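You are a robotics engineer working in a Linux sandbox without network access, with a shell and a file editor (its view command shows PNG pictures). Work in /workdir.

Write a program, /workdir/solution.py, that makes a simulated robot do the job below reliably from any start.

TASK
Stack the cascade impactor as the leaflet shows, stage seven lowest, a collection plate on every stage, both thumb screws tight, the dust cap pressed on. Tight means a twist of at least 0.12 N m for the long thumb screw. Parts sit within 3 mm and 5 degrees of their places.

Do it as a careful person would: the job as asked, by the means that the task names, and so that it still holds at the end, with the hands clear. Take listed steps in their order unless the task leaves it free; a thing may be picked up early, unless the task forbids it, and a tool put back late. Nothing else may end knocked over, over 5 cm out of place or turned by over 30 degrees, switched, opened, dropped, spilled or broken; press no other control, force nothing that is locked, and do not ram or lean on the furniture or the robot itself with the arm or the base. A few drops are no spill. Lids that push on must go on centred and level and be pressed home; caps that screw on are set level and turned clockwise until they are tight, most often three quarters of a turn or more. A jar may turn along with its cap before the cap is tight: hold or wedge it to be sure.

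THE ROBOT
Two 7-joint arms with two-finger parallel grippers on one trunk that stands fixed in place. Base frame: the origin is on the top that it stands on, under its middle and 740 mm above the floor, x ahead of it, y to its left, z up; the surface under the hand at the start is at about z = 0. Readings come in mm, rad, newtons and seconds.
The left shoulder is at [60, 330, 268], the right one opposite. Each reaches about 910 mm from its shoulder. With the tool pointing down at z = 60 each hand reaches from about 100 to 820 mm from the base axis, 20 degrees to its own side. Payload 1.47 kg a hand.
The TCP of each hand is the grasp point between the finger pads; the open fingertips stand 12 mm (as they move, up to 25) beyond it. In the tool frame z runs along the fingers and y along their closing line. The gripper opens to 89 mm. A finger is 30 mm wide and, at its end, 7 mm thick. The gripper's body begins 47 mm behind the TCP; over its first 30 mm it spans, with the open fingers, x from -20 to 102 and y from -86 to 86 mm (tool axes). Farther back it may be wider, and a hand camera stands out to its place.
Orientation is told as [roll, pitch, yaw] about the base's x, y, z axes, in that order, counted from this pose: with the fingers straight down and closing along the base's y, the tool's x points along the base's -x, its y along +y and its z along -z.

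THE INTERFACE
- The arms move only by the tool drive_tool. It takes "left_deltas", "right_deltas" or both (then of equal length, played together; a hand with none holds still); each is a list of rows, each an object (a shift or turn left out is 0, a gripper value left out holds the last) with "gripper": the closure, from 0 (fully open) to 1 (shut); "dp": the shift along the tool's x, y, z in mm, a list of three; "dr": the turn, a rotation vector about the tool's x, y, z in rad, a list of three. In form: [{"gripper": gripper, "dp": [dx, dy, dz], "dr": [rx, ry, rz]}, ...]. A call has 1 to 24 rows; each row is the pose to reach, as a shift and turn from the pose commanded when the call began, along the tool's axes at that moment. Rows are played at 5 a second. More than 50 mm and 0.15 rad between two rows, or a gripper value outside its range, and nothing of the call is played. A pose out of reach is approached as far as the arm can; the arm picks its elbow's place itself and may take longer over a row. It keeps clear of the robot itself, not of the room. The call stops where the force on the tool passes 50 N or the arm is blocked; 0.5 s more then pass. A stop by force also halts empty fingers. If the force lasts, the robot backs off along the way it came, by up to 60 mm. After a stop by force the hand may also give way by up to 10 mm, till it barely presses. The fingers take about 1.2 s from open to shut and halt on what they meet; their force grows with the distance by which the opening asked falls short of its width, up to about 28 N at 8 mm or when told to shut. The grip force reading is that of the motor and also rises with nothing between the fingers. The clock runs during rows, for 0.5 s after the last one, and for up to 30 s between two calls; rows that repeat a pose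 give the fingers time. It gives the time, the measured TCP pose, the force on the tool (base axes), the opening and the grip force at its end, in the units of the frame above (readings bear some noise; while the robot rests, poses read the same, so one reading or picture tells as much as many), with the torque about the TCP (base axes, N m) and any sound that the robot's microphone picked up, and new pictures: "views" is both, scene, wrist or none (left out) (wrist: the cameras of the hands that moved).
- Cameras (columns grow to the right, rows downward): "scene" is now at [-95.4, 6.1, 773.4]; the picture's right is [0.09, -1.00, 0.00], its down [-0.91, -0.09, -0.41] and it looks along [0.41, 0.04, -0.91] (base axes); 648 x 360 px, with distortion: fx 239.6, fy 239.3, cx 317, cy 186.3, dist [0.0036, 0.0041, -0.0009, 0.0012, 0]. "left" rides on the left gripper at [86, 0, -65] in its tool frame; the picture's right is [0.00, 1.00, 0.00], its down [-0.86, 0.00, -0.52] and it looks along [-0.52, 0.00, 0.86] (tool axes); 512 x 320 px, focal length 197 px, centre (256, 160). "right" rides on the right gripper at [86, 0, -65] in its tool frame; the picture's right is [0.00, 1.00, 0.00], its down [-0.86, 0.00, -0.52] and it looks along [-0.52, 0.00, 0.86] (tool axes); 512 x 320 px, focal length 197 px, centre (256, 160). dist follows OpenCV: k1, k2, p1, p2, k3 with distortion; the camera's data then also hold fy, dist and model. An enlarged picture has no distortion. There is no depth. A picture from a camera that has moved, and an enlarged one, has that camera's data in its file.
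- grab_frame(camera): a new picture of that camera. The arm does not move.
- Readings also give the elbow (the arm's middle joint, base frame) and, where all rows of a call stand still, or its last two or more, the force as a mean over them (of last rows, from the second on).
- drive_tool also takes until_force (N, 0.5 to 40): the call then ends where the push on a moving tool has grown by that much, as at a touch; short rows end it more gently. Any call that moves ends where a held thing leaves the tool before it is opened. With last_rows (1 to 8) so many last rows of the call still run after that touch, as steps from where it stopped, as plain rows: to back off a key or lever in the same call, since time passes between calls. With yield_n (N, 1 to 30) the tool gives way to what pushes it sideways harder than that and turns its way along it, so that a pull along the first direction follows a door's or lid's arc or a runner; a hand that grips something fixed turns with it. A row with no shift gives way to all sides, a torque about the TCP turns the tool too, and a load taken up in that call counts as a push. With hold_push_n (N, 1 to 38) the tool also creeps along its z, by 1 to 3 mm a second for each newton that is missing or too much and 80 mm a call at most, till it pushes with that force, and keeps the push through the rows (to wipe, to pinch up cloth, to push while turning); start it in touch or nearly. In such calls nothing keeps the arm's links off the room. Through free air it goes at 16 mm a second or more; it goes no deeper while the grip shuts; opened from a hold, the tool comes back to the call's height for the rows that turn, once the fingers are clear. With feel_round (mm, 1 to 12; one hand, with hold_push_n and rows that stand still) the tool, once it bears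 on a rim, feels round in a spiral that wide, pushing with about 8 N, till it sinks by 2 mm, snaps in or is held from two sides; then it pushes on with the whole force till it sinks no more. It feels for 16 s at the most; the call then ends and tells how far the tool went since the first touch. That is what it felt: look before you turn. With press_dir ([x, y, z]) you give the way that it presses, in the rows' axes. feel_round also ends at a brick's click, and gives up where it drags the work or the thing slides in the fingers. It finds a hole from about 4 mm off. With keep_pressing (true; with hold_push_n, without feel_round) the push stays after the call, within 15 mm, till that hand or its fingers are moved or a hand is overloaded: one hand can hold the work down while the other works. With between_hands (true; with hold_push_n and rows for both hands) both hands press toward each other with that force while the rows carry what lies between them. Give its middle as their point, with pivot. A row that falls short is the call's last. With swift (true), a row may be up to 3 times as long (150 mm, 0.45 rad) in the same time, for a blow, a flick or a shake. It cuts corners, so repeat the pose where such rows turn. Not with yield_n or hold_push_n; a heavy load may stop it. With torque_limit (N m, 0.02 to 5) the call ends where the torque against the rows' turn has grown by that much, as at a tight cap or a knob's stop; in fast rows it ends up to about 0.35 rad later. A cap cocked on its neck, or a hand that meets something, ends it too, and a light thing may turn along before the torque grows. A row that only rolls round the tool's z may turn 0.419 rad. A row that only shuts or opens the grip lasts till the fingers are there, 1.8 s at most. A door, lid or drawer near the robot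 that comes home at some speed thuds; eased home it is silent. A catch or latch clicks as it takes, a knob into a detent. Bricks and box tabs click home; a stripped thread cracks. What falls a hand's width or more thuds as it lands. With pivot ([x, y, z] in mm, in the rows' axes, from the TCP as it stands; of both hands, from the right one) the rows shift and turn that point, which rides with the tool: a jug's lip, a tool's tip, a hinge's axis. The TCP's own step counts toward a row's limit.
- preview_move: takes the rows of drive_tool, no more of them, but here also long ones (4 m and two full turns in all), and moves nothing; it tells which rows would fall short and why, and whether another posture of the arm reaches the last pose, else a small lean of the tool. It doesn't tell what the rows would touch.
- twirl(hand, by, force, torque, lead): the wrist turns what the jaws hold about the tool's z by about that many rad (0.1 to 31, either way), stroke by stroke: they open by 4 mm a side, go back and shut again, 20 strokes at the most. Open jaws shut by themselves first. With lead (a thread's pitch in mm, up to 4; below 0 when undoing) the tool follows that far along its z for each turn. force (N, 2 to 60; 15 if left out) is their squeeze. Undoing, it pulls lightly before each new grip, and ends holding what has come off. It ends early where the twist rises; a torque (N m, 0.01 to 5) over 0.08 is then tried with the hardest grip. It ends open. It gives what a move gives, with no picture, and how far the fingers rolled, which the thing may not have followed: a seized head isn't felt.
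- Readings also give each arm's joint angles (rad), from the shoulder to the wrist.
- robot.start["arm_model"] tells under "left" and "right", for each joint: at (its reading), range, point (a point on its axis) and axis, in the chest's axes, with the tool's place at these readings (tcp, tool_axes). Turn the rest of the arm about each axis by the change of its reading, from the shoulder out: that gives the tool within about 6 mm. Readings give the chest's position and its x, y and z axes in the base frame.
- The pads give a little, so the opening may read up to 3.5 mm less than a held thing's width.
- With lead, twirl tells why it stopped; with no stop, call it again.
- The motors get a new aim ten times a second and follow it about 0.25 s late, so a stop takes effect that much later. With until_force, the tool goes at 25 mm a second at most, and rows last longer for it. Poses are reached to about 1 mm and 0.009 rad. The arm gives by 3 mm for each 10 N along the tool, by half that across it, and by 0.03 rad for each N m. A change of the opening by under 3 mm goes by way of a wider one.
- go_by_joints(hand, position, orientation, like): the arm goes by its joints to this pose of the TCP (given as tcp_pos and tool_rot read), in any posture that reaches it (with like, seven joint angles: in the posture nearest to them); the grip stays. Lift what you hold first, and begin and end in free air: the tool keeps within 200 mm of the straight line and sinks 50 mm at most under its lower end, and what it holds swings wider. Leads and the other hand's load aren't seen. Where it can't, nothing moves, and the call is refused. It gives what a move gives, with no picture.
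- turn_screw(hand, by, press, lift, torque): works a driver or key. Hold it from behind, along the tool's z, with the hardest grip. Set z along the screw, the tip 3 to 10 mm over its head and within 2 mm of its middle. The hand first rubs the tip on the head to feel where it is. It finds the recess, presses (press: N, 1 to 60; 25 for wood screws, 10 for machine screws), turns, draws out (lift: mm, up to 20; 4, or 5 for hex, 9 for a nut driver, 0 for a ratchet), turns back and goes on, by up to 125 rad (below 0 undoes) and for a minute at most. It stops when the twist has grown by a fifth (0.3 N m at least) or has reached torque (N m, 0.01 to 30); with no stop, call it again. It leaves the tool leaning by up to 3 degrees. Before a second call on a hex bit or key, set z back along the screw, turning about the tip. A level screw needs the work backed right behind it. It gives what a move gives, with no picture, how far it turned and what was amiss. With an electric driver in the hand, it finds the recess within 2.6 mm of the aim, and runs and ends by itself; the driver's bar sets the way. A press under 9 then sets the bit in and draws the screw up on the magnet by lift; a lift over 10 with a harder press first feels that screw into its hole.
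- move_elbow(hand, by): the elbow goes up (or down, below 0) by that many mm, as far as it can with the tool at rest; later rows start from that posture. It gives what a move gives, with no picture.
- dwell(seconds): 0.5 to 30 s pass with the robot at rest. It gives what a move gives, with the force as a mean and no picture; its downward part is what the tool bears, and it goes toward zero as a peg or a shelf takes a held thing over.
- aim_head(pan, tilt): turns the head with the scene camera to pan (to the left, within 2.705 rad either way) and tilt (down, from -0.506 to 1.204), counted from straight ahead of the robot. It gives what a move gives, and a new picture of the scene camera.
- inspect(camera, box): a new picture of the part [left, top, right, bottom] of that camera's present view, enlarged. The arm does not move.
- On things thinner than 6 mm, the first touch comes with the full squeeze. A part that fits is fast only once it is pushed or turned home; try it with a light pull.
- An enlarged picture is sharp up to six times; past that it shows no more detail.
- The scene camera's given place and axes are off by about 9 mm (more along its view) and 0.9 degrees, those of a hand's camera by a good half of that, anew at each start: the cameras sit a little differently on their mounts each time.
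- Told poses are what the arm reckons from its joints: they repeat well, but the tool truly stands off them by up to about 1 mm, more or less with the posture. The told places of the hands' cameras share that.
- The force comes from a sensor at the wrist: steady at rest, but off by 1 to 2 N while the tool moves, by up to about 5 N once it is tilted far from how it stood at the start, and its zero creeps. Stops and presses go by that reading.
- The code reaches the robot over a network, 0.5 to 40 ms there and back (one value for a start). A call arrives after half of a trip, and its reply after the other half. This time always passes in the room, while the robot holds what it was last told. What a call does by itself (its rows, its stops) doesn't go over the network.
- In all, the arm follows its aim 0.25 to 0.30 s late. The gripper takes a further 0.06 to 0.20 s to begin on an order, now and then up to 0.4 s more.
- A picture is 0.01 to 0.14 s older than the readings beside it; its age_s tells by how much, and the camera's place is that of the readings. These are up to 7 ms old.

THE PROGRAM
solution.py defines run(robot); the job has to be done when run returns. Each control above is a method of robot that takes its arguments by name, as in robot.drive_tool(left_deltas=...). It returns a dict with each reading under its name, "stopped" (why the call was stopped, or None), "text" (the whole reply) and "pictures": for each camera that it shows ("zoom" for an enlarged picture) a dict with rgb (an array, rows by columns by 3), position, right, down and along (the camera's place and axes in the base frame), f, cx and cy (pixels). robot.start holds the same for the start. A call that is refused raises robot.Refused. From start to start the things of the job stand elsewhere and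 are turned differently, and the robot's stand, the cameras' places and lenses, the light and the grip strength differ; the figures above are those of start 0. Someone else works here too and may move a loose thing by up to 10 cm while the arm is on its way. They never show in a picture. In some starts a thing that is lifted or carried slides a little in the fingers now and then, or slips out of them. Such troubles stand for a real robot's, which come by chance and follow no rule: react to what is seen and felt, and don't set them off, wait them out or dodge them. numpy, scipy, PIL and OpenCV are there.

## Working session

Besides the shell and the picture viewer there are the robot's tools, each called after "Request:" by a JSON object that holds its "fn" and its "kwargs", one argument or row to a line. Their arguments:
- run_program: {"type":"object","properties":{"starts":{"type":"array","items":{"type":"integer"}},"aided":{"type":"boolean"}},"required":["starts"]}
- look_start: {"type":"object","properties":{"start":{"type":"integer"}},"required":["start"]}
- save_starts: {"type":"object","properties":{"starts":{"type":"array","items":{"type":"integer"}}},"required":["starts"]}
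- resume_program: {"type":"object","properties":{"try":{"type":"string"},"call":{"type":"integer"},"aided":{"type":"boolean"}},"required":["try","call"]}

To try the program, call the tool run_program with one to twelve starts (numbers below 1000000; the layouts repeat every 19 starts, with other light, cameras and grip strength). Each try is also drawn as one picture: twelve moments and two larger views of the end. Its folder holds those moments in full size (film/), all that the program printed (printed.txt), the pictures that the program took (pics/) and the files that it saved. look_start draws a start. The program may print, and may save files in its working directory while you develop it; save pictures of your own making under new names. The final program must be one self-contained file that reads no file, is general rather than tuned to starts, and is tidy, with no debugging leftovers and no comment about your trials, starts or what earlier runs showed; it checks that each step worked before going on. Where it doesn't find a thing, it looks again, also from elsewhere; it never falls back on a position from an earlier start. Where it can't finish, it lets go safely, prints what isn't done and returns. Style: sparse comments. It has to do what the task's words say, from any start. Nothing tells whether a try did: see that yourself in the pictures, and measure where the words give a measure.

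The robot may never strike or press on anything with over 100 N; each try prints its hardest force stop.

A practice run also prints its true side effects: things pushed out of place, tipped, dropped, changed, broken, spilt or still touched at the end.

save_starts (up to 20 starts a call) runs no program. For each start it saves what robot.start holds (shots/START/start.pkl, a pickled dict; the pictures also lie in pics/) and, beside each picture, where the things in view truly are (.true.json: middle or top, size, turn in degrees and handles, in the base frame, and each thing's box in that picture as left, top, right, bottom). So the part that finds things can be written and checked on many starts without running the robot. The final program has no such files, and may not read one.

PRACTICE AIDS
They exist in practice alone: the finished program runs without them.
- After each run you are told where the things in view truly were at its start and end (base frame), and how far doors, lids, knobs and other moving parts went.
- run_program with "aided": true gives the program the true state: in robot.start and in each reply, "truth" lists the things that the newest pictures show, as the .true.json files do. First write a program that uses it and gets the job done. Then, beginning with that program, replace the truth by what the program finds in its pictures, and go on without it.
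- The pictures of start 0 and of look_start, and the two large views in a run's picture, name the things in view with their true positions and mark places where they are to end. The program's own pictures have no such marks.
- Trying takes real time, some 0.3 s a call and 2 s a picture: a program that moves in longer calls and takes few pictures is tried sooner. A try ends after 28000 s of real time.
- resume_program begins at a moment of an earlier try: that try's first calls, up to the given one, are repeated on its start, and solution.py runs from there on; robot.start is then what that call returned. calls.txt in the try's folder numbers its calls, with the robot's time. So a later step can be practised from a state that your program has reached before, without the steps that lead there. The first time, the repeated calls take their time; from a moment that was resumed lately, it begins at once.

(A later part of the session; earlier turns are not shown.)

```bash
cd /workdir; cat src/e_bench.py src/d_arm.py
```

```text
# ---------------------------------------------------------------- the bench: what stands where, and ways through it

HEAD_TILT = 1.2
HOVER = 115.0
PARTS = (['base', 'filter', 'cone', 'yoke', 'cap', 'screw', 'screw'] + ['plate'] * len(STAGE_ORDER)
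         + [f'{colour} stage' for colour in STAGE_ORDER])


def hand_fits(tool, low, high, axes, blocks, margin=1.0):
    hand = np.linspace(low, high, 9)[:, None] + tool[:, :3] @ axes.T
    return (block_distance(hand, blocks) - tool[:, 3]).min() > margin


def way_up(thing, axes):
    """How a hand comes and goes, for each mm of height: along its fingers where a part lies free on the table."""
    return axes[:, 2] / axes[2, 2] if thing and thing.at[2] < 1 else UP


def crowding(gap):
    return np.where(gap > 1, 10 / (np.clip(gap, 1, 30) + 2), np.inf)


class Way:
    """How an arm works at a tool pose: its postures from there up, and where the other arm parks."""

    def __init__(self, arm, cost, tcp, axes, tool, postures):
        self.arm, self.cost, self.tcp, self.axes, self.tool, self.postures = arm, cost, tcp, axes, tool, postures
        self.park = None


class Bench:
    def __init__(self, robot):
        self.readings = dict(robot.start)
        self.arms = [Arm(robot, hand, self.readings) for hand in SIDE]
        self.call = self.arms[0].call
        self.things, self.fixtures, self.screw_stand, self.stack = [], [], [], []
        self.cells = self.unseen = None
        self.failed_ways = []
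        self.on_table = [np.zeros(3)]

    def other(self, arm):
        return self.arms[arm is self.arms[0]]

    def named(self, name):
        return [thing for thing in self.things if thing.name == name]

    def blocks(self, without=None):
        loose = [b for thing in self.things + self.stack if thing is not without for b in thing.blocks()]
        return MAST_FOOT + ARM_FEET + self.fixtures + self.screw_stand + loose

    def body(self, arm, q=None):
        centres, radii = arm_spheres(arm.hand, arm.joints if q is None else q, arm.spheres())
        return np.c_[centres[0], radii]

    def space(self, arm, without=None):
        return Space(arm.hand, arm.spheres(), self.blocks(without), np.vstack([self.body(self.other(arm)), MAST]))

    def go(self, arm, q):
        if np.abs(q - arm.joints).max() < 0.12 and norm(tool_pose(arm.hand, q)[0] - arm.pose[0]) < 4:
            return
        for _ in range(3):
            if all(arm.jump(step) for step in self.space(arm).route(arm.joints, q)):
                return
        raise Blocked(f'the {arm.hand} arm does not take the posture')

    def parks(self, arm):
        """Folded postures that are clear of the room, the nearest first."""
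        q = PARKED + np.arange(-2.8, 2.81, 0.2)[:, None] * np.eye(7)[0]
        q = q[Space(arm.hand, arm.spheres(), self.blocks(), MAST).clearance(q) > 20]
        return q[np.argsort(np.abs(q[:, 0] - arm.joints[0]))]

    def make_room(self, way):
        """Chooses the other arm's posture for a way."""
        centres, radii = arm_spheres(way.arm.hand, way.postures, way.tool)
        centres, radii = centres.reshape(-1, 3), np.tile(radii, len(centres))
        other = self.other(way.arm)
        parks = self.parks(other)
        bodies, sizes = arm_spheres(other.hand, parks, other.spheres())
        by_the_mast = parks[:, 0] > 1.5
        room = np.minimum(sphere_gap(bodies[:, COLUMN:], sizes[COLUMN:], centres, radii), 140 - 85 * by_the_mast)
        way.park = parks[np.argmax(room > 0.9 * room.max() - 3)]
        way.cost += crowding(leeway(room.max())) - crowding(np.inf)

    def plan(self, arms, poses, tool, lift=HOVER, without=None, raised=0.0):
        """The best way to one of the poses (tcp, axes, cost), straight down from above, or None."""
        blocks, ways = self.blocks(without), []
        heights = np.linspace(raised, lift, 4)
        for arm in arms:
            fixed = np.vstack([self.body(self.other(arm))[:COLUMN], MAST])
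            space = Space(arm.hand, tool, blocks, fixed)
            for tcp, axes, cost in poses:
                stops = tcp + np.outer(heights, way_up(without, axes))
                if not hand_fits(tool, stops[0], stops[-1], axes, blocks):
                    continue
                q = postures(arm.hand, stops[-1], axes)
                q = q[ordinary(q)]
                q = q[np.argsort(awkwardness(q))[::2]]
                track = q[:, None]
                for stop in stops[-2::-1] if lift else []:
                    if len(track):
                        q, reached = follow(arm.hand, track[:, 0], stop, axes)
                        track = np.concatenate([q[:, None], track], 1)[reached]
                if len(track):
                    gaps = space.clearance(track.reshape(-1, 7)).reshape(len(track), -1).min(1)
                    costs = cost + (awkwardness(track[:, 0]) + awkwardness(track[:, -1])) / 2
                    for failed in self.failed_ways:
                        if failed.arm is arm and norm(failed.tcp - tcp) < 30:
                            costs += 2 * np.exp(-norm(track[:, -1] - failed.postures[-1]) ** 2)
                            costs += 0.2 + 0.3 * (failed.axes[:, 2] @ axes[:, 2] > 0.99)
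                    costs += crowding(gaps)
                    ways += [Way(arm, costs[k], tcp, axes, tool, track[k]) for k in np.argsort(costs)[:7:3]
                             if costs[k] < np.inf]
        best = None
        for way in sorted(ways, key=lambda w: w.cost)[:40]:
            if best and way.cost > best.cost - 0.05:
                break
            self.make_room(way)
            if way.cost < (best.cost if best else np.inf):
                best = way
        return best

    def approach(self, way):
        """Brings the arm to the top of a way; tells whether it is there and can go down."""
        arm = way.arm
        for by_way_of_park in (False, True):
            with suppress(Blocked):
                if by_way_of_park:
                    self.withdraw(arm)
                self.go(self.other(arm), way.park)
                self.go(arm, way.postures[-1])
                if len(way.postures) == 1 or arm.reaches(way.tcp, way.axes):
                    return True
                break
        DEBUG('FAILED WAY', arm.hand, way.tcp, way.postures[-1], way.cost)
        self.failed_ways.append(way)
        return False

    def withdraw(self, arm):
        """Parks an arm where it is out of the other's way."""
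        parks = self.parks(arm)
        parks = parks[np.argsort(np.sin(parks[:, 0]) > 0.5, kind='stable')]
        for park in parks[self.space(arm).clearance(parks) > 10][:7:2]:
            with suppress(Blocked):
                return self.go(arm, park)
        raise Blocked(f'the {arm.hand} arm cannot withdraw')

    # looking

    def in_sight(self, view, points, spheres):
        rays, centres = points - view.position, spheres[:, :3] - view.position
        along = np.maximum(unit(rays) @ centres.T, 0)
        outside = norm(centres) > spheres[:, 3] + 20
        hidden = ((norm(centres) ** 2 - along ** 2 < spheres[:, 3] ** 2) & (along < norm(rays)[:, None]) & outside)
        heights = np.maximum(np.array([0, 30, 55, 100, 160, 230])[:, None], points[:, 2])
        steps = points + rays * ((heights - points[:, 2]) / np.minimum(rays[:, 2], -1))[..., None]
        walls = self.fixtures + MAST_FOOT
        return view.frames(points) & ~hidden.any(1) & (block_distance(steps, walls).min(0) > -5)

    def covered(self, view, cells, spheres, zoom=1):
        """The places at which a view would show a part whole and large enough."""
        good = legible(view, cells, zoom)
        for corner in 24 * grid([-1, 1], [-1, 1], [0.3]):
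            good[good] = self.in_sight(view, cells[good] + corner, spheres)
        return good

    def screens(self):
        """Spheres that hide what lies behind them."""
        stack = [np.r_[thing.at + 9 * UP, 30] for thing in self.stack if thing.kind in (STAGE, CONE, YOKE)]
        knobs = [np.r_[thing.at + 135 * UP, 17] for thing in self.things + self.stack if thing.kind is SCREW]
        return np.vstack([self.body(arm) for arm in self.arms] + [MAST] + stack + knobs)

    def scan(self, view, rough):
        """Brings the map up to date with what a view shows."""
        spheres = self.screens()
        self.unseen[self.covered(view, self.cells, spheres)] *= 0.03
        self.things = [thing for thing in self.things if rough or thing.kind in (BASE, SCREW)
                       or not self.covered(view, thing.at[None], spheres)[0] or not bare(view, thing.at, 30)]
        for found in detect(view, lambda points: self.in_sight(view, points, spheres), 25 if rough else 5)[::-1]:
            found.rough = rough
            self.note(found)

    def note(self, found):
        if self.stack and (found.kind is BASE or overlap(found, self.named('base')[0])):
            return
        if found.kind is not FILTER and self.lacking(found.name) < 1:
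            return
        rivals = [thing for thing in self.things if (thing.kind is SCREW) == (found.kind is SCREW) and (
            overlap(thing, found) or found.resembles(thing) and apart(thing.at, found.at) < 36)]
        if not all(found.outranks(thing) for thing in rivals):
            return
        if found.kind in (PLATE, FILTER):
            found.filter_votes += 0.9 * sum(thing.filter_votes for thing in rivals)
            found.kind = FILTER if found.filter_votes > 0 and not self.stack else PLATE
        found.relayed = any(thing.relayed for thing in rivals)
        self.things = [thing for thing in self.things if thing not in rivals] + [found]
        if found.kind not in (PLATE, FILTER):
            near = [thing for thing in self.named(found.name) if apart(thing.at, found.at) < 190 or thing.kind is BASE]
            for moved in near[::-1][self.lacking(found.name):]:
                self.things.remove(moved)
        screws = [thing.at * [1, 1, 0] for thing in self.named('screw')]
        if len(screws) == 2 and abs(apart(*screws) - 70) < 15:
            self.screw_stand = [block(np.mean(screws, 0), STAND_FLOOR, 3, (60, 35), bearing(screws[1] - screws[0]))]
            self.screw_stand += [block(at, STAND_HEIGHT, 12) for at in screws]

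    def lacking(self, name):
        """How many parts of this name should still be on the table."""
        used = self.stack + [arm.load.thing for arm in self.arms if arm.load]
        return PARTS.count(name) - sum(thing.name == name for thing in used)

    def mosaic(self, whole, zoom, take):
        """One large view, pieced together from enlarged pictures."""
        view = View(whole.position, whole.axes, whole.f * zoom, (whole.centre + 0.5) * zoom - 0.5,
                    cv2.resize(whole.rgb, None, fx=zoom, fy=zoom, interpolation=cv2.INTER_CUBIC))
        size = whole.size / zoom * 1.06
        for corner in grid(*np.linspace(0, whole.size - size, zoom).T):
            tile = take(np.r_[corner, corner + size].astype(int).tolist())
            scale = view.f / tile.f
            warp = np.c_[np.eye(2) * scale, view.centre - (tile.centre - 3) * scale]
            sharp = cv2.warpAffine(tile.rgb[3:-3, 3:-3], warp, tuple(view.size.tolist()), borderValue=[np.nan] * 3)
            inside = ~np.isnan(sharp)
            view.rgb[inside] = sharp[inside] * view.rgb[inside].mean() / sharp[inside].mean()
        return view

    def overview(self, pan):
        """What the head sees, at the camera's own size and enlarged."""
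        view = View.of(self.call('aim_head', pan=pan, tilt=HEAD_TILT)['pictures']['scene'])
        sharp = self.mosaic(view, 3, lambda box: View.of(
            self.call('inspect', camera='scene', box=box)['pictures']['zoom']))
        view.rgb = cv2.resize(sharp.rgb, tuple(view.size.tolist()), interpolation=cv2.INTER_AREA)
        return view, sharp

    def survey(self):
        for arm in self.arms:
            azimuth = bearing(arm.pose[0] - shoulder(arm.hand)) * joint_signs(arm.hand)[0]
            arm.jump(DRAWN_IN + [azimuth, 0, 0, 0, 0, 0, arm.joints[6]])
            arm.jump(PARKED + azimuth * np.eye(7)[0])
        for pan in (0.0, 0.5, -0.5):
            view, sharp = self.overview(pan)
            leaflet = find_leaflet(view)
            if leaflet:
                break
        else:
            raise Trouble('the leaflet and the wall behind it are not in sight')
        wall, facing = find_wall(view, *leaflet)
        self.fixtures = leaflet_blocks(*leaflet) + [block(wall + 500 * heading(facing), 2000, 0, (500, 2000), facing)]
        cells = grid(np.arange(-330, 880, 30.0), np.arange(-930, 931, 30.0), [0.0])
        in_reach = np.min([apart(cells, shoulder(hand)) for hand in SIDE], 0) < 800
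        on_table = ((wall - cells) @ heading(facing) < TABLE_DEPTH) & (block_distance(cells, self.blocks()) > 10)
        self.cells = cells[in_reach & on_table]
        self.unseen = np.ones(len(self.cells))
        self.scan(sharp, True)
        for _ in range(8):
            if all(len(self.named(name)) >= PARTS.count(name) for name in PARTS):
                break
            self.look_elsewhere()
        self.on_table += [thing.at for thing in self.things] + [leaflet[0]]

    def look_elsewhere(self):
        """Looks with a hand's camera from where it shows the most of what is least known."""
        places = np.array([thing.at for thing in self.things] + [np.zeros(3)])
        weights = self.unseen * (np.exp(-apart(self.cells[:, None], places).min(1) / 90) + 0.01)
        likely = np.argsort(-weights)[:160]
        outlooks = []
        for arm in self.arms:
            fixed = np.vstack([self.body(a)[:COLUMN] for a in self.arms] + [MAST])
            tool = arm.spheres()
            for azimuth, radius, twist in grid(np.arange(-2.8, 2.9, 0.4), [240, 370, 500], [-1.5, 0, 1.5]):
                tcp = shoulder(arm.hand) * [1, 1, 0] + radius * heading(azimuth) + 330 * UP
                axes = down(azimuth + np.pi + twist)
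                spheres = np.vstack([fixed, np.c_[tcp + tool[:, :3] @ axes.T, tool[:, 3]]])
                shown = likely[self.covered(arm.camera(tcp, axes), self.cells[likely], spheres, 2)]
                outlooks.append((weights[shown].sum(), arm, tcp, axes, shown))
        for _, arm, tcp, axes, shown in sorted(outlooks, key=lambda outlook: -outlook[0]):
            way = self.plan([arm], [(tcp, axes, 0)], arm.spheres(), 0)
            if way and way.cost < 1.2 and self.approach(way):
                self.unseen[shown] *= 0.5
                return self.scan(self.mosaic(arm.picture(), 2, arm.picture), not arm.calibrated)


# ---------------------------------------------------------------- driving an arm

class Arm:
    def __init__(self, robot, hand, readings):
        self.robot, self.hand, self.readings = robot, hand, readings
        self.aim = self.pose
        self.opening = FULL_OPENING
        self.mount = np.zeros(6)
        self.calibrated = False
        self.camera_offsets = []
        self.lens = View.of(readings['pictures'][hand])
        self.load = None

    @property
    def pose(self):
        axes = Rotation.from_euler('xyz', self.read('tool_rot')).as_matrix() @ DOWN
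        return self.read('tcp_pos'), axes

    @property
    def joints(self):
        return self.read('joint angles')

    def read(self, name):
        return np.array(self.readings[f'{self.hand}_{name}'], float)

    def call(self, control, **arguments):
        try:
            reply = getattr(self.robot, control)(**arguments)
        except self.robot.Refused as refusal:
            raise Blocked(f'{control} refused: {refusal}')
        self.readings.update(reply)
        if self.load and control != 'dwell' and 'left the tool' in str(reply.get('stopped')):
            self.aim = self.pose
            raise Dropped(f'the {self.load.thing.name} has slipped out')
        return reply

    def spheres(self):
        if self.load is None:
            return hand_spheres(self.opening)
        return np.vstack([hand_spheres(self.load.thing.kind.width), self.load.spheres()])

    def jump(self, q):
        """A straight joint move; tells whether the arm kept to it."""
        for stop in pieces(self.hand, self.joints, q):
            tcp, axes = tool_pose(self.hand, stop)
            reply = self.call('go_by_joints', hand=self.hand, position=tcp.tolist(), like=stop.tolist(),
                              orientation=Rotation.from_matrix(axes @ DOWN).as_euler('xyz').tolist())
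            self.aim = tcp, axes
            if reply['stopped'] or norm(self.pose[0] - tcp) > 8:
                self.aim = self.pose
                raise Trouble(f"the {self.hand} arm was stopped: {reply['stopped']}")
            if np.abs(self.joints - stop).max() > 0.45:
                DEBUG('DEVIATED', self.hand, stop, self.joints)
                return False
        return True

    def rows(self, tcp, axes, step):
        origin, frame = self.aim
        shift, twist = (tcp - origin) @ frame, rotvec(frame.T @ axes)
        count = int(max(norm(shift) / step, norm(twist) / 0.14)) + 1
        return [{'dp': (shift * k / count).tolist(), 'dr': (twist * k / count).tolist()} for k in range(1, count + 1)]

    def can_play(self, rows):
        return 'fall short' not in self.call('preview_move', **{f'{self.hand}_deltas': rows})['text']

    def reaches(self, tcp, axes):
        return self.can_play(self.rows(tcp, axes, 40)[-24:])

    def drive(self, rows, **options):
        origin, frame = self.aim
        reply = self.call('drive_tool', **{f'{self.hand}_deltas': rows}, **options)
        shift, twist = frame @ rows[-1].get('dp', np.zeros(3)), np.array(rows[-1].get('dr', np.zeros(3)))
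        self.aim = origin + shift, frame @ spin(twist)
        if {'hold_push_n', 'yield_n'} & set(options) or 'out of reach' in reply['text']:
            self.aim = self.pose
        elif reply['stopped']:
            share = (self.pose[0] - origin) @ shift / max(shift @ shift, 1e-6)
            self.aim = origin + shift * share, frame @ spin(twist * share)
        return reply

    def move(self, tcp, axes=None, step=30, **options):
        """A straight move of the tool; tells whether it got there."""
        axes = self.aim[1] if axes is None else axes
        while True:
            rows = self.rows(tcp, axes, step)
            reply = self.drive(rows[:24], **options)
            if reply['stopped'] or 'out of reach' in reply['text']:
                return False
            if len(rows) <= 24:
                return True

    def shift(self, by, **options):
        return self.move(self.aim[0] + by, **options)

    def grip(self, opening):
        if opening != self.opening:
            self.opening = opening
            self.drive([{'gripper': float(np.clip(1 - opening / FULL_OPENING, 0, 1))}] * 2)
        return float(self.read('grip_width'))

    def holds(self):
        return self.read('grip_width') > self.load.thing.kind.width / 2

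    def roll_rows(self, goal):
        """Rows that bring the last joint to an angle, counted clockwise."""
        angle = goal - joint_signs(self.hand)[6] * self.joints[6]
        return [{'dr': [0, 0, turned]} for turned in np.linspace(0, angle, int(abs(angle) / 0.41) + 2)[1:]]

    def roll(self, goal, opening, **options):
        """Sets the fingers and turns about the tool's axis; tells whether the turn was completed."""
        rows = self.roll_rows(goal)
        if opening != self.opening:
            self.opening = opening
            rows.insert(0, {'gripper': 1 - opening / FULL_OPENING})
        tcp = self.aim[0]
        if self.drive(rows, **options)['stopped']:
            self.aim = tcp, self.pose[1]
            return False
        return True

    def twirl(self, angle, torque):
        """Turns a knob on; tells whether the twist rose to the torque."""
        reply = self.call('twirl', hand=self.hand, by=angle, lead=THREAD_PITCH, torque=torque)
        self.aim, self.opening = self.pose, float(self.read('grip_width'))
        return 'torque asked' in str(reply['stopped'])

    def settle(self, point, goal, tolerance=0.3, level=False):
        """Corrects the aim until a point of the tool frame stands over the goal, or at it."""
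        for attempt in range(10):
            tcp, axes = self.pose
            error = (goal - tcp - axes @ point) * [1, 1, level]
            if norm(error) < tolerance + 0.03 * attempt or norm(error) > 5:
                break
            self.shift(0.7 * error)

    def height_over(self, goal):
        tcp, axes = self.pose
        return (tcp + axes @ self.load.at - goal)[2]

    def mounted(self, view, mount=None):
        mount = self.mount if mount is None else mount
        return View(view.position + view.axes @ mount[:3], view.axes @ spin(mount[3:]), view.f, view.centre, view.rgb)

    def camera(self, tcp, axes):
        """The view that the hand's camera would have from a pose."""
        lens = self.lens
        return self.mounted(View(tcp + axes @ CAMERA_PLACE, axes @ CAMERA_AXES, lens.f, lens.centre, lens.rgb))

    def picture(self, box=None):
        if box is None:
            told = View.of(self.call('grab_frame', camera=self.hand)['pictures'][self.hand])
        else:
            told = View.of(self.call('inspect', camera=self.hand, box=box)['pictures']['zoom'])
        axes = told.axes @ CAMERA_AXES.T
        self.camera_offsets.append(told.position - axes @ CAMERA_PLACE - self.pose[0])
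        told.position = told.position - np.median(self.camera_offsets, 0)
        view = self.mounted(told)
        view.told, view.tool = told, (told.position - axes @ CAMERA_PLACE, axes)
        return view

    def close_up(self, points, margin=10.0):
        camera = self.camera(*self.pose)
        uv = camera.pixels(np.reshape(points, (-1, 1, 3)) + margin * grid([-1, 1], [-1, 1], [0])).reshape(-1, 2)
        size = camera.size * np.clip((np.ptp(uv, axis=0) / camera.size).max(), 1 / 6, 1)
        corner = np.clip((uv.min(0) + uv.max(0) - size) / 2, 0, camera.size - size)
        view = self.picture(np.r_[corner, corner + size].round().astype(int).tolist())
        view.close = True
        return view


class Load:
    """A part in the fingers, by its foot and axes in the tool frame."""

    def __init__(self, thing, tool, at, axes):
        self.thing, self.at, self.axes = thing, (at - tool[0]) @ tool[1], tool[1].T @ axes

    @property
    def lean(self):
        return np.arcsin(self.axes[0, 2])

    def spheres(self):
        body = self.thing.kind.spheres()
        return np.c_[self.at + body[:, :3] @ self.axes.T, body[:, 3]]

    def tool_pose(self, at, yaw):
        """Where the tool has to be for the part to stand level at a place."""
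        axes = turn(2, yaw) @ self.axes.T
        return at - axes @ self.at, axes
```

```bash
cd /workdir; cat src/a_geometry.py src/b_parts.py
```

```text
"""Assembles the cascade impactor of the leaflet. Lengths are in mm, angles in rad."""
from contextlib import suppress
from functools import partial
from itertools import product

import cv2
import numpy as np
from scipy.optimize import least_squares
from scipy.sparse.csgraph import dijkstra
from scipy.spatial.transform import Rotation


class Trouble(Exception):
    """A step did not work."""


class Blocked(Trouble):
    """There is no clear way."""


class Dropped(Trouble):
    """A part has slipped out of the fingers."""


# ---------------------------------------------------------------- geometry

UP = np.array([0.0, 0.0, 1.0])
DOWN = np.diag([-1.0, 1.0, -1.0])


def wrap(angle, period=2 * np.pi):
    return (angle + period / 2) % period - period / 2


def norm(v):
    return np.linalg.norm(v, axis=-1)


def unit(v):
    return v / np.maximum(norm(v), 1e-9)[..., None]


def apart(a, b):
    return norm(np.subtract(a, b)[..., :2])


def bearing(v):
    return np.arctan2(v[1], v[0])


def heading(angle):
    return np.stack([np.cos(angle), np.sin(angle), np.zeros_like(angle)], -1)


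def turn(axis, angle):
    angle = np.asarray(angle, float)
    i, j = (axis + 1) % 3, (axis + 2) % 3
    m = np.zeros(angle.shape + (3, 3))
    m[..., axis, axis] = 1
    m[..., i, i] = m[..., j, j] = np.cos(angle)
    m[..., j, i], m[..., i, j] = np.sin(angle), -np.sin(angle)
    return m


def spin(rotvec):
    return Rotation.from_rotvec(rotvec).as_matrix()


def rotvec(matrix):
    return Rotation.from_matrix(matrix).as_rotvec()


def down(yaw, lean=0.0):
    return turn(2, yaw) @ DOWN @ turn(1, lean)


def grid(*axes):
    return np.stack(np.meshgrid(*axes, indexing='ij'), -1).reshape(-1, len(axes))


def beads(a, b, radius, pitch=None):
    """Spheres (x, y, z, r) strung from a to b."""
    count = int(np.ceil(norm(np.subtract(b, a)) / (pitch or radius))) + 1
    return np.c_[np.linspace(a, b, count), np.full(count, radius)]


# ---------------------------------------------------------------- the arms' shape

SIDE = {'left': 1, 'right': -1}
UPPER_ARM = np.array([52.5, 0.0, 293.0])
FOREARM = np.array([-77.5, 0.0, 342.5])
WRIST_TO_TCP = np.array([-76.0, 0.0, 246.8])
FLANGE = np.diag([-1.0, -1.0, 1.0])
JOINT_LOW = np.array([-3.054, -2.024, -3.054, -0.052, -3.054, -1.658, -3.054])
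JOINT_HIGH = np.array([3.054, 2.059, 3.054, 3.159, 3.054, 3.106, 3.054])
DRAWN_IN = np.array([0, -0.6, 0, 1.9, 0, 1.84, 0])
PARKED = np.array([0, -0.45, 0, 1.3, 0, 2.29, 0])
FULL_OPENING = 89.0
CAMERA_PLACE = np.array([86.2, 0.0, -65.3])
CAMERA_TILT = 0.5436
CAMERA_AXES = turn(1, -CAMERA_TILT) @ turn(2, np.pi / 2)

# (joint frame, origin: shoulder, elbow or wrist, spheres) of the right arm; the left is its mirror image
LINKS = [
    (0, 0, beads((0, 0, -250), (0, 0, 0), 48, 32)),
    (1, 0, beads((0, 80, 0), (0, 80, 135), 49)),
    (1, 0, beads((0, 15, 120), (0, 0, 210), 50)),
    (2, 0, beads((25, 5, 255), (52, 15, 293), 48)),
    (3, 1, beads((0, -75, 0), (-77, -70, 125), 44)),
    (3, 1, beads((-77, -10, 120), (-77, 0, 235), 42)),
    (4, 2, beads((0, -45, -65), (0, -55, 0), 34)),
    (5, 2, beads((0, 0, 0), (-38, 0, 0), 39)),
    (5, 2, beads((-76, 0, 0), (-76, 0, 112), 39)),
    (5, 2, np.array([[-76, 0, 148, 48.0]])),
]
COLUMN = len(LINKS[0][2])
INNER_LINKS = sum(len(link[2]) for link in LINKS[:4])
OUTER_LINKS = sum(len(link[2]) for link in LINKS[:6])
ALL_LINKS = sum(len(link[2]) for link in LINKS)


def shoulder(hand):
    return np.array([60.0, 330.0 * SIDE[hand], 268.0])


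def joint_signs(hand):
    return np.where(np.arange(7) % 2, 1, -SIDE[hand])


def fingertip(opening):
    """How far the fingertips stand beyond the TCP."""
    return np.sqrt(55.0 ** 2 - (opening / 2 - 9) ** 2) - 30


def hand_spheres(opening, shut=None):
    """The gripper in the tool frame, while its fingers move between two openings."""
    half = opening / 2
    tip = fingertip(opening if shut is None else shut)
    spheres = [(87, 0, -79, 24), (55, 0, -105, 24), (-46, 0, -100, 23), (0, 0, -72, 26)]
    for s in (1, -1):
        spheres += [(x, s * (half + 4), tip - 4, 4.5) for x in (-11, 0, 11)]
        spheres += [(x, s * (half + 7), tip - z, 7.5) for x in (-8, 8) for z in (18, 33)]
        spheres += [(0, s * (half + 10), tip - 50, 14), (0, s * (half + 22), tip - 63, 14),
                    (0, s * (47 + 0.72 * half), tip - 67 - 0.37 * half, 10),
                    (0, s * 34, -68, 22), (0, s * 42, -94, 29), (0, s * 44, -165, 15)]
    return np.array(spheres, float)


def chain(hand, q):
    """Joint frames, the (shoulder, elbow, wrist) points, the TCP and the tool axes."""
    q = np.asarray(q) * joint_signs(hand)
    frames = [turn(2, q[..., 0])]
    for k in range(1, 7):
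        frames.append(frames[-1] @ turn(1 if k % 2 else 2, q[..., k]))
    elbow = shoulder(hand) + frames[2] @ UPPER_ARM
    wrist = elbow + frames[3] @ FOREARM
    points = (np.broadcast_to(shoulder(hand), elbow.shape), elbow, wrist)
    return frames, points, wrist + frames[5] @ WRIST_TO_TCP, frames[6] @ FLANGE


def tool_pose(hand, q):
    return chain(hand, q)[2:]


def arm_spheres(hand, q, tool):
    frames, points, tcp, axes = chain(hand, np.atleast_2d(q))
    mirror = [1, -SIDE[hand], 1]
    placed = [(frames[f], points[o], s[:, :3] * mirror) for f, o, s in LINKS] + [(axes, tcp, tool[:, :3])]
    centres = np.concatenate([p[:, None] + s @ m.transpose(0, 2, 1) for m, p, s in placed], 1)
    return centres, np.concatenate([link[2][:, 3] for link in LINKS] + [tool[:, 3]])


def joint_room(q):
    return np.minimum(q - JOINT_LOW, JOINT_HIGH - q).min(-1)


def postures(hand, tcp, axes):
    """Joint angles that put the tool at a pose, sampled along the last joint."""
    q7 = np.arange(-3, 3.001, 0.05)
    r6 = axes @ FLANGE @ turn(2, -q7)
    reach = tcp - r6 @ WRIST_TO_TCP - shoulder(hand)
    a, b = norm(UPPER_ARM), norm(FOREARM)
    bend = (norm(reach) ** 2 - a * a - b * b) / (2 * a * b)
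    q4 = np.arcsin(UPPER_ARM[0] / a) - np.arcsin(FOREARM[0] / b) + np.arccos(np.clip(bend, -1, 1))
    folded = UPPER_ARM + turn(1, q4) @ FOREARM
    slant = np.arctan2(folded[:, 0], folded[:, 2])
    reach = unit(reach)
    along = (reach * r6[:, :, 1]).sum(1)
    across = r6[:, :, 1] - along[:, None] * reach
    share = -along / np.tan(q4 - slant) / np.maximum(norm(across), 1e-9)
    ok = (np.abs(bend) < 0.985) & (np.abs(share) < 1)
    q7, r6, reach, q4, slant, across, share = (v[ok] for v in (q7, r6, reach, q4, slant, unit(across), share))
    found = []
    for way in (1, -1):
        out = share[:, None] * across + way * np.sqrt(1 - share ** 2)[:, None] * np.cross(reach, across)
        r3 = np.stack([out, np.cross(reach, out), reach], 2) @ turn(1, -slant)
        wrist = (r3 @ turn(1, q4)).transpose(0, 2, 1) @ r6
        q1, q3 = np.arctan2(r3[:, 1, 2], r3[:, 0, 2]), np.arctan2(r3[:, 2, 1], -r3[:, 2, 0])
        q2 = np.arccos(np.clip(r3[:, 2, 2], -1, 1))
        rest = [q4, np.arctan2(-wrist[:, 0, 1], wrist[:, 1, 1]), np.arctan2(-wrist[:, 2, 0], wrist[:, 2, 2]), q7]
        found += [np.stack([q1, q2, q3] + rest, 1), np.stack([wrap(q1 + np.pi), -q2, wrap(q3 + np.pi)] + rest, 1)]
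    q = np.vstack(found) * joint_signs(hand)
    return q[joint_room(q) > 0.04]


def follow(hand, q, tcp, axes):
    """Where postures end up when the tool goes straight to a pose, and whether they get there."""
    for _ in range(12):
        frames, points, at, now = chain(hand, q)
        error = np.c_[(tcp - at) / 300, rotvec(axes @ now.transpose(0, 2, 1))]
        size = norm(error)
        if size.max() < 2e-3:
            break
        pivots = np.stack([points[o] for o in (0, 0, 0, 1, 2, 2)] + [at], 1)
        about = np.stack([m[:, :, 1 if k % 2 else 2] for k, m in enumerate(frames)], 1) * joint_signs(hand)[:, None]
        rates = np.concatenate([np.cross(about, at[:, None] - pivots) / 300, about], 2)
        step = error * np.minimum(1, 0.12 / np.maximum(size, 1e-9))[:, None]
        q = q + (rates @ np.linalg.solve(rates.transpose(0, 2, 1) @ rates + 1e-3 * np.eye(6), step[..., None]))[..., 0]
    return q, (size < 5e-3) & (joint_room(q) > 0.06) & (q[:, 3] > 0.6)


def awkwardness(q):
    twist = q[:, 2] * np.maximum(np.abs(np.sin(q[:, 1])), 0.4)
    stretched = np.maximum(1.15 - q[:, 3], 0)
    cramped = np.maximum(0.2 - joint_room(q), 0)
    return twist ** 2 + 0.5 * q[:, 4] ** 2 + 0.06 * q[:, 6] ** 2 + 4 * stretched ** 2 + 8 * cramped


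def ordinary(q):
    """Whether go_by_joints finds postures again from their tool poses: the wrist ahead, the tool down."""
    frames, points, _, axes = chain('right', q)
    ahead = ((points[2] - points[0]) * frames[0][..., 0]).sum(-1)
    return (ahead > 55) & (axes[..., 2, 2] < -0.65) & (np.abs(q[..., 5] - 1.45) < 1.3)


def pieces(hand, a, b):
    """The stops of a joint move between which the tool's way is nearly straight."""
    way = tool_pose(hand, np.linspace(a, b, 9))[0]
    if norm(way - np.linspace(way[0], way[-1], 9)).max() < 130 and abs(b[6] - a[6]) < 4.5:
        return [b]
    return pieces(hand, a, (a + b) / 2) + pieces(hand, (a + b) / 2, b)


# ---------------------------------------------------------------- keeping clear

def block(at, top, radius=0.0, half=(0.0, 0.0), yaw=0.0, foot=-50.0):
    """An upright obstacle: a rectangle grown by a radius."""
    return [at[0], at[1], np.cos(yaw), np.sin(yaw), half[0], half[1], radius, foot, top]


def block_distance(points, blocks):
    x, y, c, s, a, b, radius, foot, top = np.array(blocks, np.float32).T
    points = np.asarray(points, np.float32)
    dx, dy, z = points[..., :1] - x, points[..., 1:2] - y, points[..., 2:]
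    u, v = np.abs(c * dx + s * dy) - a, np.abs(c * dy - s * dx) - b
    beside = np.sqrt(np.maximum(u, 0) ** 2 + np.maximum(v, 0) ** 2) + np.minimum(np.maximum(u, v), 0) - radius
    over = np.maximum(z - top, foot - z)
    inside = np.minimum(np.maximum(beside, over), 0)
    return (np.sqrt(np.maximum(beside, 0) ** 2 + np.maximum(over, 0) ** 2) + inside).min(-1)


def sphere_gap(a, a_radii, b, b_radii):
    squares = (a * a).sum(-1)[..., None] + (b * b).sum(-1)[..., None, :] - 2 * a @ b.swapaxes(-1, -2)
    return (np.sqrt(np.maximum(squares, 0)) - a_radii[:, None] - b_radii).min((-1, -2))


def leeway(gap, berth=14.0):
    """What a gap to the robot's own body counts for: its controller keeps a wider berth."""
    return (gap - berth) / 2


MAST = np.vstack([beads((0, 0, 110), (-165, 0, 850), 20, 25), (-125, 0, 810, 100)])
MAST_FOOT = [block((0, 0), 58, 49), block((0, 0), 100, 42), block((-15, 0), 115, 5, (80, 22), 0, 85)]
ARM_FEET = [b for hand in SIDE for b in (block(shoulder(hand), 14, 64),
                                         block(shoulder(hand) - [60, 0, 0], 50, 10, (30, 18)))]


class Space:
    """What one arm, with the spheres of its hand and load, has to keep clear of."""

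    def __init__(self, hand, tool, blocks, spheres):
        self.hand, self.tool, self.blocks, self.spheres = hand, tool, blocks, spheres

    def clearance(self, q):
        centres, radii = arm_spheres(self.hand, q, self.tool)
        moving, moving_radii = centres[:, COLUMN:], radii[COLUMN:]
        inner = centres[:, :INNER_LINKS], radii[:INNER_LINKS]
        gaps = [
            (block_distance(moving, self.blocks) - moving_radii).min(1),
            (centres[:, COLUMN:ALL_LINKS + 3, 2] - radii[COLUMN:ALL_LINKS + 3]).min(1) - 8,
            leeway(sphere_gap(moving, moving_radii, self.spheres[:, :3], self.spheres[:, 3])),
            leeway(sphere_gap(centres[:, OUTER_LINKS:], radii[OUTER_LINKS:], *inner), 20),
        ]
        return np.min(gaps, 0)

    def between(self, a, b):
        return np.linspace(a, b, int(np.abs(b - a) @ [6, 6, 4, 5, 2, 3, 1] / 0.25) + 3)

    def detours(self, ends, count):
        """Postures to go by: folded, with the tool moved off from either end, and random ones between these."""
        nodes = [ends * [1, 0, 0, 0, 0, 0, 1] + folded for folded in (DRAWN_IN, PARKED)]
        offsets = np.vstack([np.outer([70, 160, 280], UP)] + [90 * heading(np.arange(6.0)) + z * UP for z in (0, 120)])
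        for end in ends:
            tcp, axes = tool_pose(self.hand, end)
            moved, reached = follow(self.hand, np.tile(end, (len(offsets), 1)), tcp + offsets, axes)
            nodes.append(moved[reached])
        nodes = np.vstack(nodes)
        chance = np.random.default_rng(0)
        mixed = nodes[chance.integers(len(nodes), size=(2, count))].mean(0) + chance.normal(0, 0.25, (count, 7))
        nodes = np.vstack([nodes, mixed])
        return nodes[(joint_room(nodes) > 0.05) & (nodes[:, 3] > 0.7) & ordinary(nodes)]

    def route(self, start, goal):
        """Postures that lead from start to goal by straight, clear joint moves."""
        ends = np.array([start, goal])
        margins = np.minimum(self.clearance(ends) - 2, 20)
        tcp, axes = tool_pose(self.hand, ends)
        floor = tcp[:, 2].min() - 25

        def wanted(q):
            return np.minimum((margins + np.maximum(norm(q[:, None] - ends) - 0.3, 0) * 15).min(1), 16)

        def passable(a, b):
            q = self.between(a, b)
            at = tool_pose(self.hand, q)[0]
            return at[:, 2].min() > floor and np.all(ordinary(q) | (norm(q - start) < 0.7)) and all(
                np.all(self.clearance(q[k::3]) > wanted(q[k::3])) for k in range(3))

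        if passable(start, goal):
            return [goal]
        for count in (60, 500):
            extra = self.detours(ends, count)
            nodes = np.vstack([ends, extra[self.clearance(extra) > wanted(extra)]])
            costs = norm((nodes[:, None] - nodes) * [1, 1, 1, 1, 0.6, 0.6, 0.2]) ** (1 + (count > 60)) + 0.25
            checked = set()
            for _ in range(3 * count):
                previous = dijkstra(costs, indices=1, return_predecessors=True)[1]
                if previous[0] < 0:
                    break
                path = [0]
                while path[-1] != 1:
                    path.append(previous[path[-1]])
                for a, b in zip(path, path[1:]):
                    if (a, b) not in checked and not passable(nodes[a], nodes[b]):
                        costs[a, b] = costs[b, a] = 0
                        break
                    checked.add((a, b))
                else:
                    DEBUG('route', count, _, len(nodes), len(path))
                    return list(nodes[path[1:]])
        raise Blocked(f'no clear way for the {self.hand} arm')


# ---------------------------------------------------------------- the parts
# An outline is an array of edge points, each with its place, its direction and the way that it faces.

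def ring(radius, z, at=0.0, outward=False):
    out = heading(np.linspace(0, 2 * np.pi, int(2.5 * radius) + 16, endpoint=False) + radius)
    return np.stack([radius * out + [at, 0, z], np.cross(UP, out), out if outward else 0 * out + UP], 1)


def line(a, b, facing=UP, pitch=3.0):
    points = np.linspace(a, b, int(norm(np.subtract(b, a)) / pitch) + 3)[1:-1]
    return np.stack([points, 0 * points + unit(np.subtract(b, a)), 0 * points + facing], 1)


def rectangle(a, b, z, outward=False, pitch=3.0):
    corners = np.array([[a, b, z], [-a, b, z], [-a, -b, z], [a, -b, z], [a, b, z]], float)
    return np.vstack([line(p, q, np.cross(unit(q - p), UP) if outward else UP, pitch)
                      for p, q in zip(corners, corners[1:])])


def spigot(z):
    return np.vstack([ring(27.9, z), ring(21.1, z + 4), ring(23, z + 4), ring(24, z + 3.3), ring(20.2, z + 3.3)])


class Kind:
    def __init__(self, name, width, height, bite, outline, length=None, border=4):
        self.name, self.width, self.height, self.length = name, width, height, length or width
        self.bite = bite  # height of the fingertips over the part's foot
        self.border = border  # round the part in a close-up; a fluted knob looks round only from afar
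        self.outline = np.vstack(outline)

    def spheres(self):
        if self is SCREW:
            return beads(4 * UP, SHANK * UP, 4, 12)
        if self is YOKE:
            return np.c_[grid(np.linspace(-68, 68, 7), [-10, 10], [6]), np.full(14, 6)]
        return np.c_[(self.width / 2 - 5) * heading(np.arange(8) * np.pi / 4) + 5 * UP, np.full(8, 5)]


SEAT_HEIGHT, STAGE_PITCH, LUG_HEIGHT, CONE_SHOULDER = 34.0, 18.0, 2.0, 32.0
POST_SPAN, POST_HEIGHT, SHANK, STAND_FLOOR, STAND_HEIGHT = 60.0, 75.0, 143.0, 8.0, 60.0
THREAD_PITCH = 1.0
STAGE_ORDER = ['black', 'purple', 'blue', 'green', 'yellow', 'orange', 'red']
HUES = {'red': 0, 'orange': 24, 'yellow': 48, 'green': 138, 'blue': 218, 'purple': 272}

POSTS = np.vstack([ring(r, z, s * POST_SPAN) for s in (1, -1) for r, z in ((8.9, 75), (5.9, 75), (3.15, 72))])
BASE = Kind('base', 90, 75, 16, [spigot(SEAT_HEIGHT), POSTS, rectangle(85, 45, 12, pitch=5)], 170)
STAGE = Kind('stage', 56, 22, 3.5, [spigot(STAGE_PITCH), ring(28, 0.6, outward=True)])
PLATE = Kind('plate', 39, 10, 3.5, [ring(19.6, 10), ring(17.2, 10), ring(19.4, 0.5, outward=True)])
FILTER = Kind('filter', 39, 10, 3.5, [ring(19.6, 10), ring(19.4, 0.5, outward=True)])
CONE = Kind('cone', 56, 62, 3.5, [ring(27.9, 18), ring(15, 32), ring(8.9, 60.8), ring(8, 62), ring(5.4, 62),
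                                  ring(28, 0.6, outward=True)])
YOKE = Kind('yoke', 32, 11, 2.5, [rectangle(74, 16, 11), rectangle(74, 16, 0, True), ring(9.8, 11),
                                  ring(3.8, 11, POST_SPAN), ring(3.8, 11, -POST_SPAN)], 148)
SCREW = Kind('screw', 24, 155, 143.5, [ring(11.1, 155), ring(11.8, SHANK + 0.6, outward=True)], border=35)
CAP = Kind('cap', 24, 15.4, 4, [ring(10.4, 15.4), ring(11.9, 14), ring(11.9, 0.3, outward=True)])
FOOTPRINT = np.vstack([POSTS, rectangle(85, 45, 12)])
TUBE_TOP = np.vstack([ring(8.9, -1.2), ring(8, 0), ring(5.4, 0)])
YOKE_HOLE = np.vstack([ring(3.8, 0), ring(3.8, -YOKE.height, outward=True) * [[1], [1], [-1]]])
SCREW_TIP = np.vstack([line((0, s * r, a), (0, s * r, b), (-1, 0, 0), 2)
                       for s in (1, -1) for r, a, b in ((3, 0, 14), (2.4, 18, 40))]
                      + [ring(3, 0, outward=True), ring(2.4, 14, outward=True)] * 2)


class Thing:
    """A part on the table, by the middle of its foot."""

    def __init__(self, kind, at, yaw=0.0, colour=None, score=0.0):
        self.kind, self.at, self.yaw, self.colour, self.score = kind, np.array(at, float), yaw, colour, score
        self.rough = self.relayed = False
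        self.filter_votes = {FILTER: 1, PLATE: -1}.get(kind, 0)

    @property
    def name(self):
        return f'{self.colour} {self.kind.name}' if self.colour else self.kind.name

    def blocks(self):
        at, kind = self.at, self.kind
        grown = 8.0 if self.rough and kind.height > 70 else 0.0
        if kind is BASE:
            posts = [block(at + s * POST_SPAN * heading(self.yaw), POST_HEIGHT, 9 + grown) for s in (1, -1)]
            return posts + [block(at, 12, grown, (85, 45), self.yaw), block(at, SEAT_HEIGHT + 4, 28 + grown),
                            block(at, 27, 4 + grown, (0, 46), self.yaw)]
        if kind is YOKE:
            return [block(at, at[2] + kind.height, grown, (74, 16), self.yaw)]
        if kind is CONE:
            return [block(at, at[2] + top, radius) for top, radius in ((19, 28), (26, 22), (32, 15), (62, 9))]
        return [block(at, at[2] + kind.height, kind.width / 2 + grown)]

    def resembles(self, other):
        return self.name == other.name or {self.kind, other.kind} == {PLATE, FILTER}

    def outranks(self, earlier):
        """Whether this sighting is to be believed over an earlier one at the same place."""
        if self.resembles(earlier):
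            return earlier.rough or not self.rough
        weight, earlier_weight = (t.score * t.kind.length * (0.6 if t.rough else 1) for t in (self, earlier))
        return weight > earlier_weight


def overlap(a, b, margin=-8.0):
    small, large = sorted((a, b), key=lambda thing: thing.kind.length)
    return block_distance(small.at * [1, 1, 0] - 20 * UP, large.blocks()) < small.kind.width / 2 + margin
```

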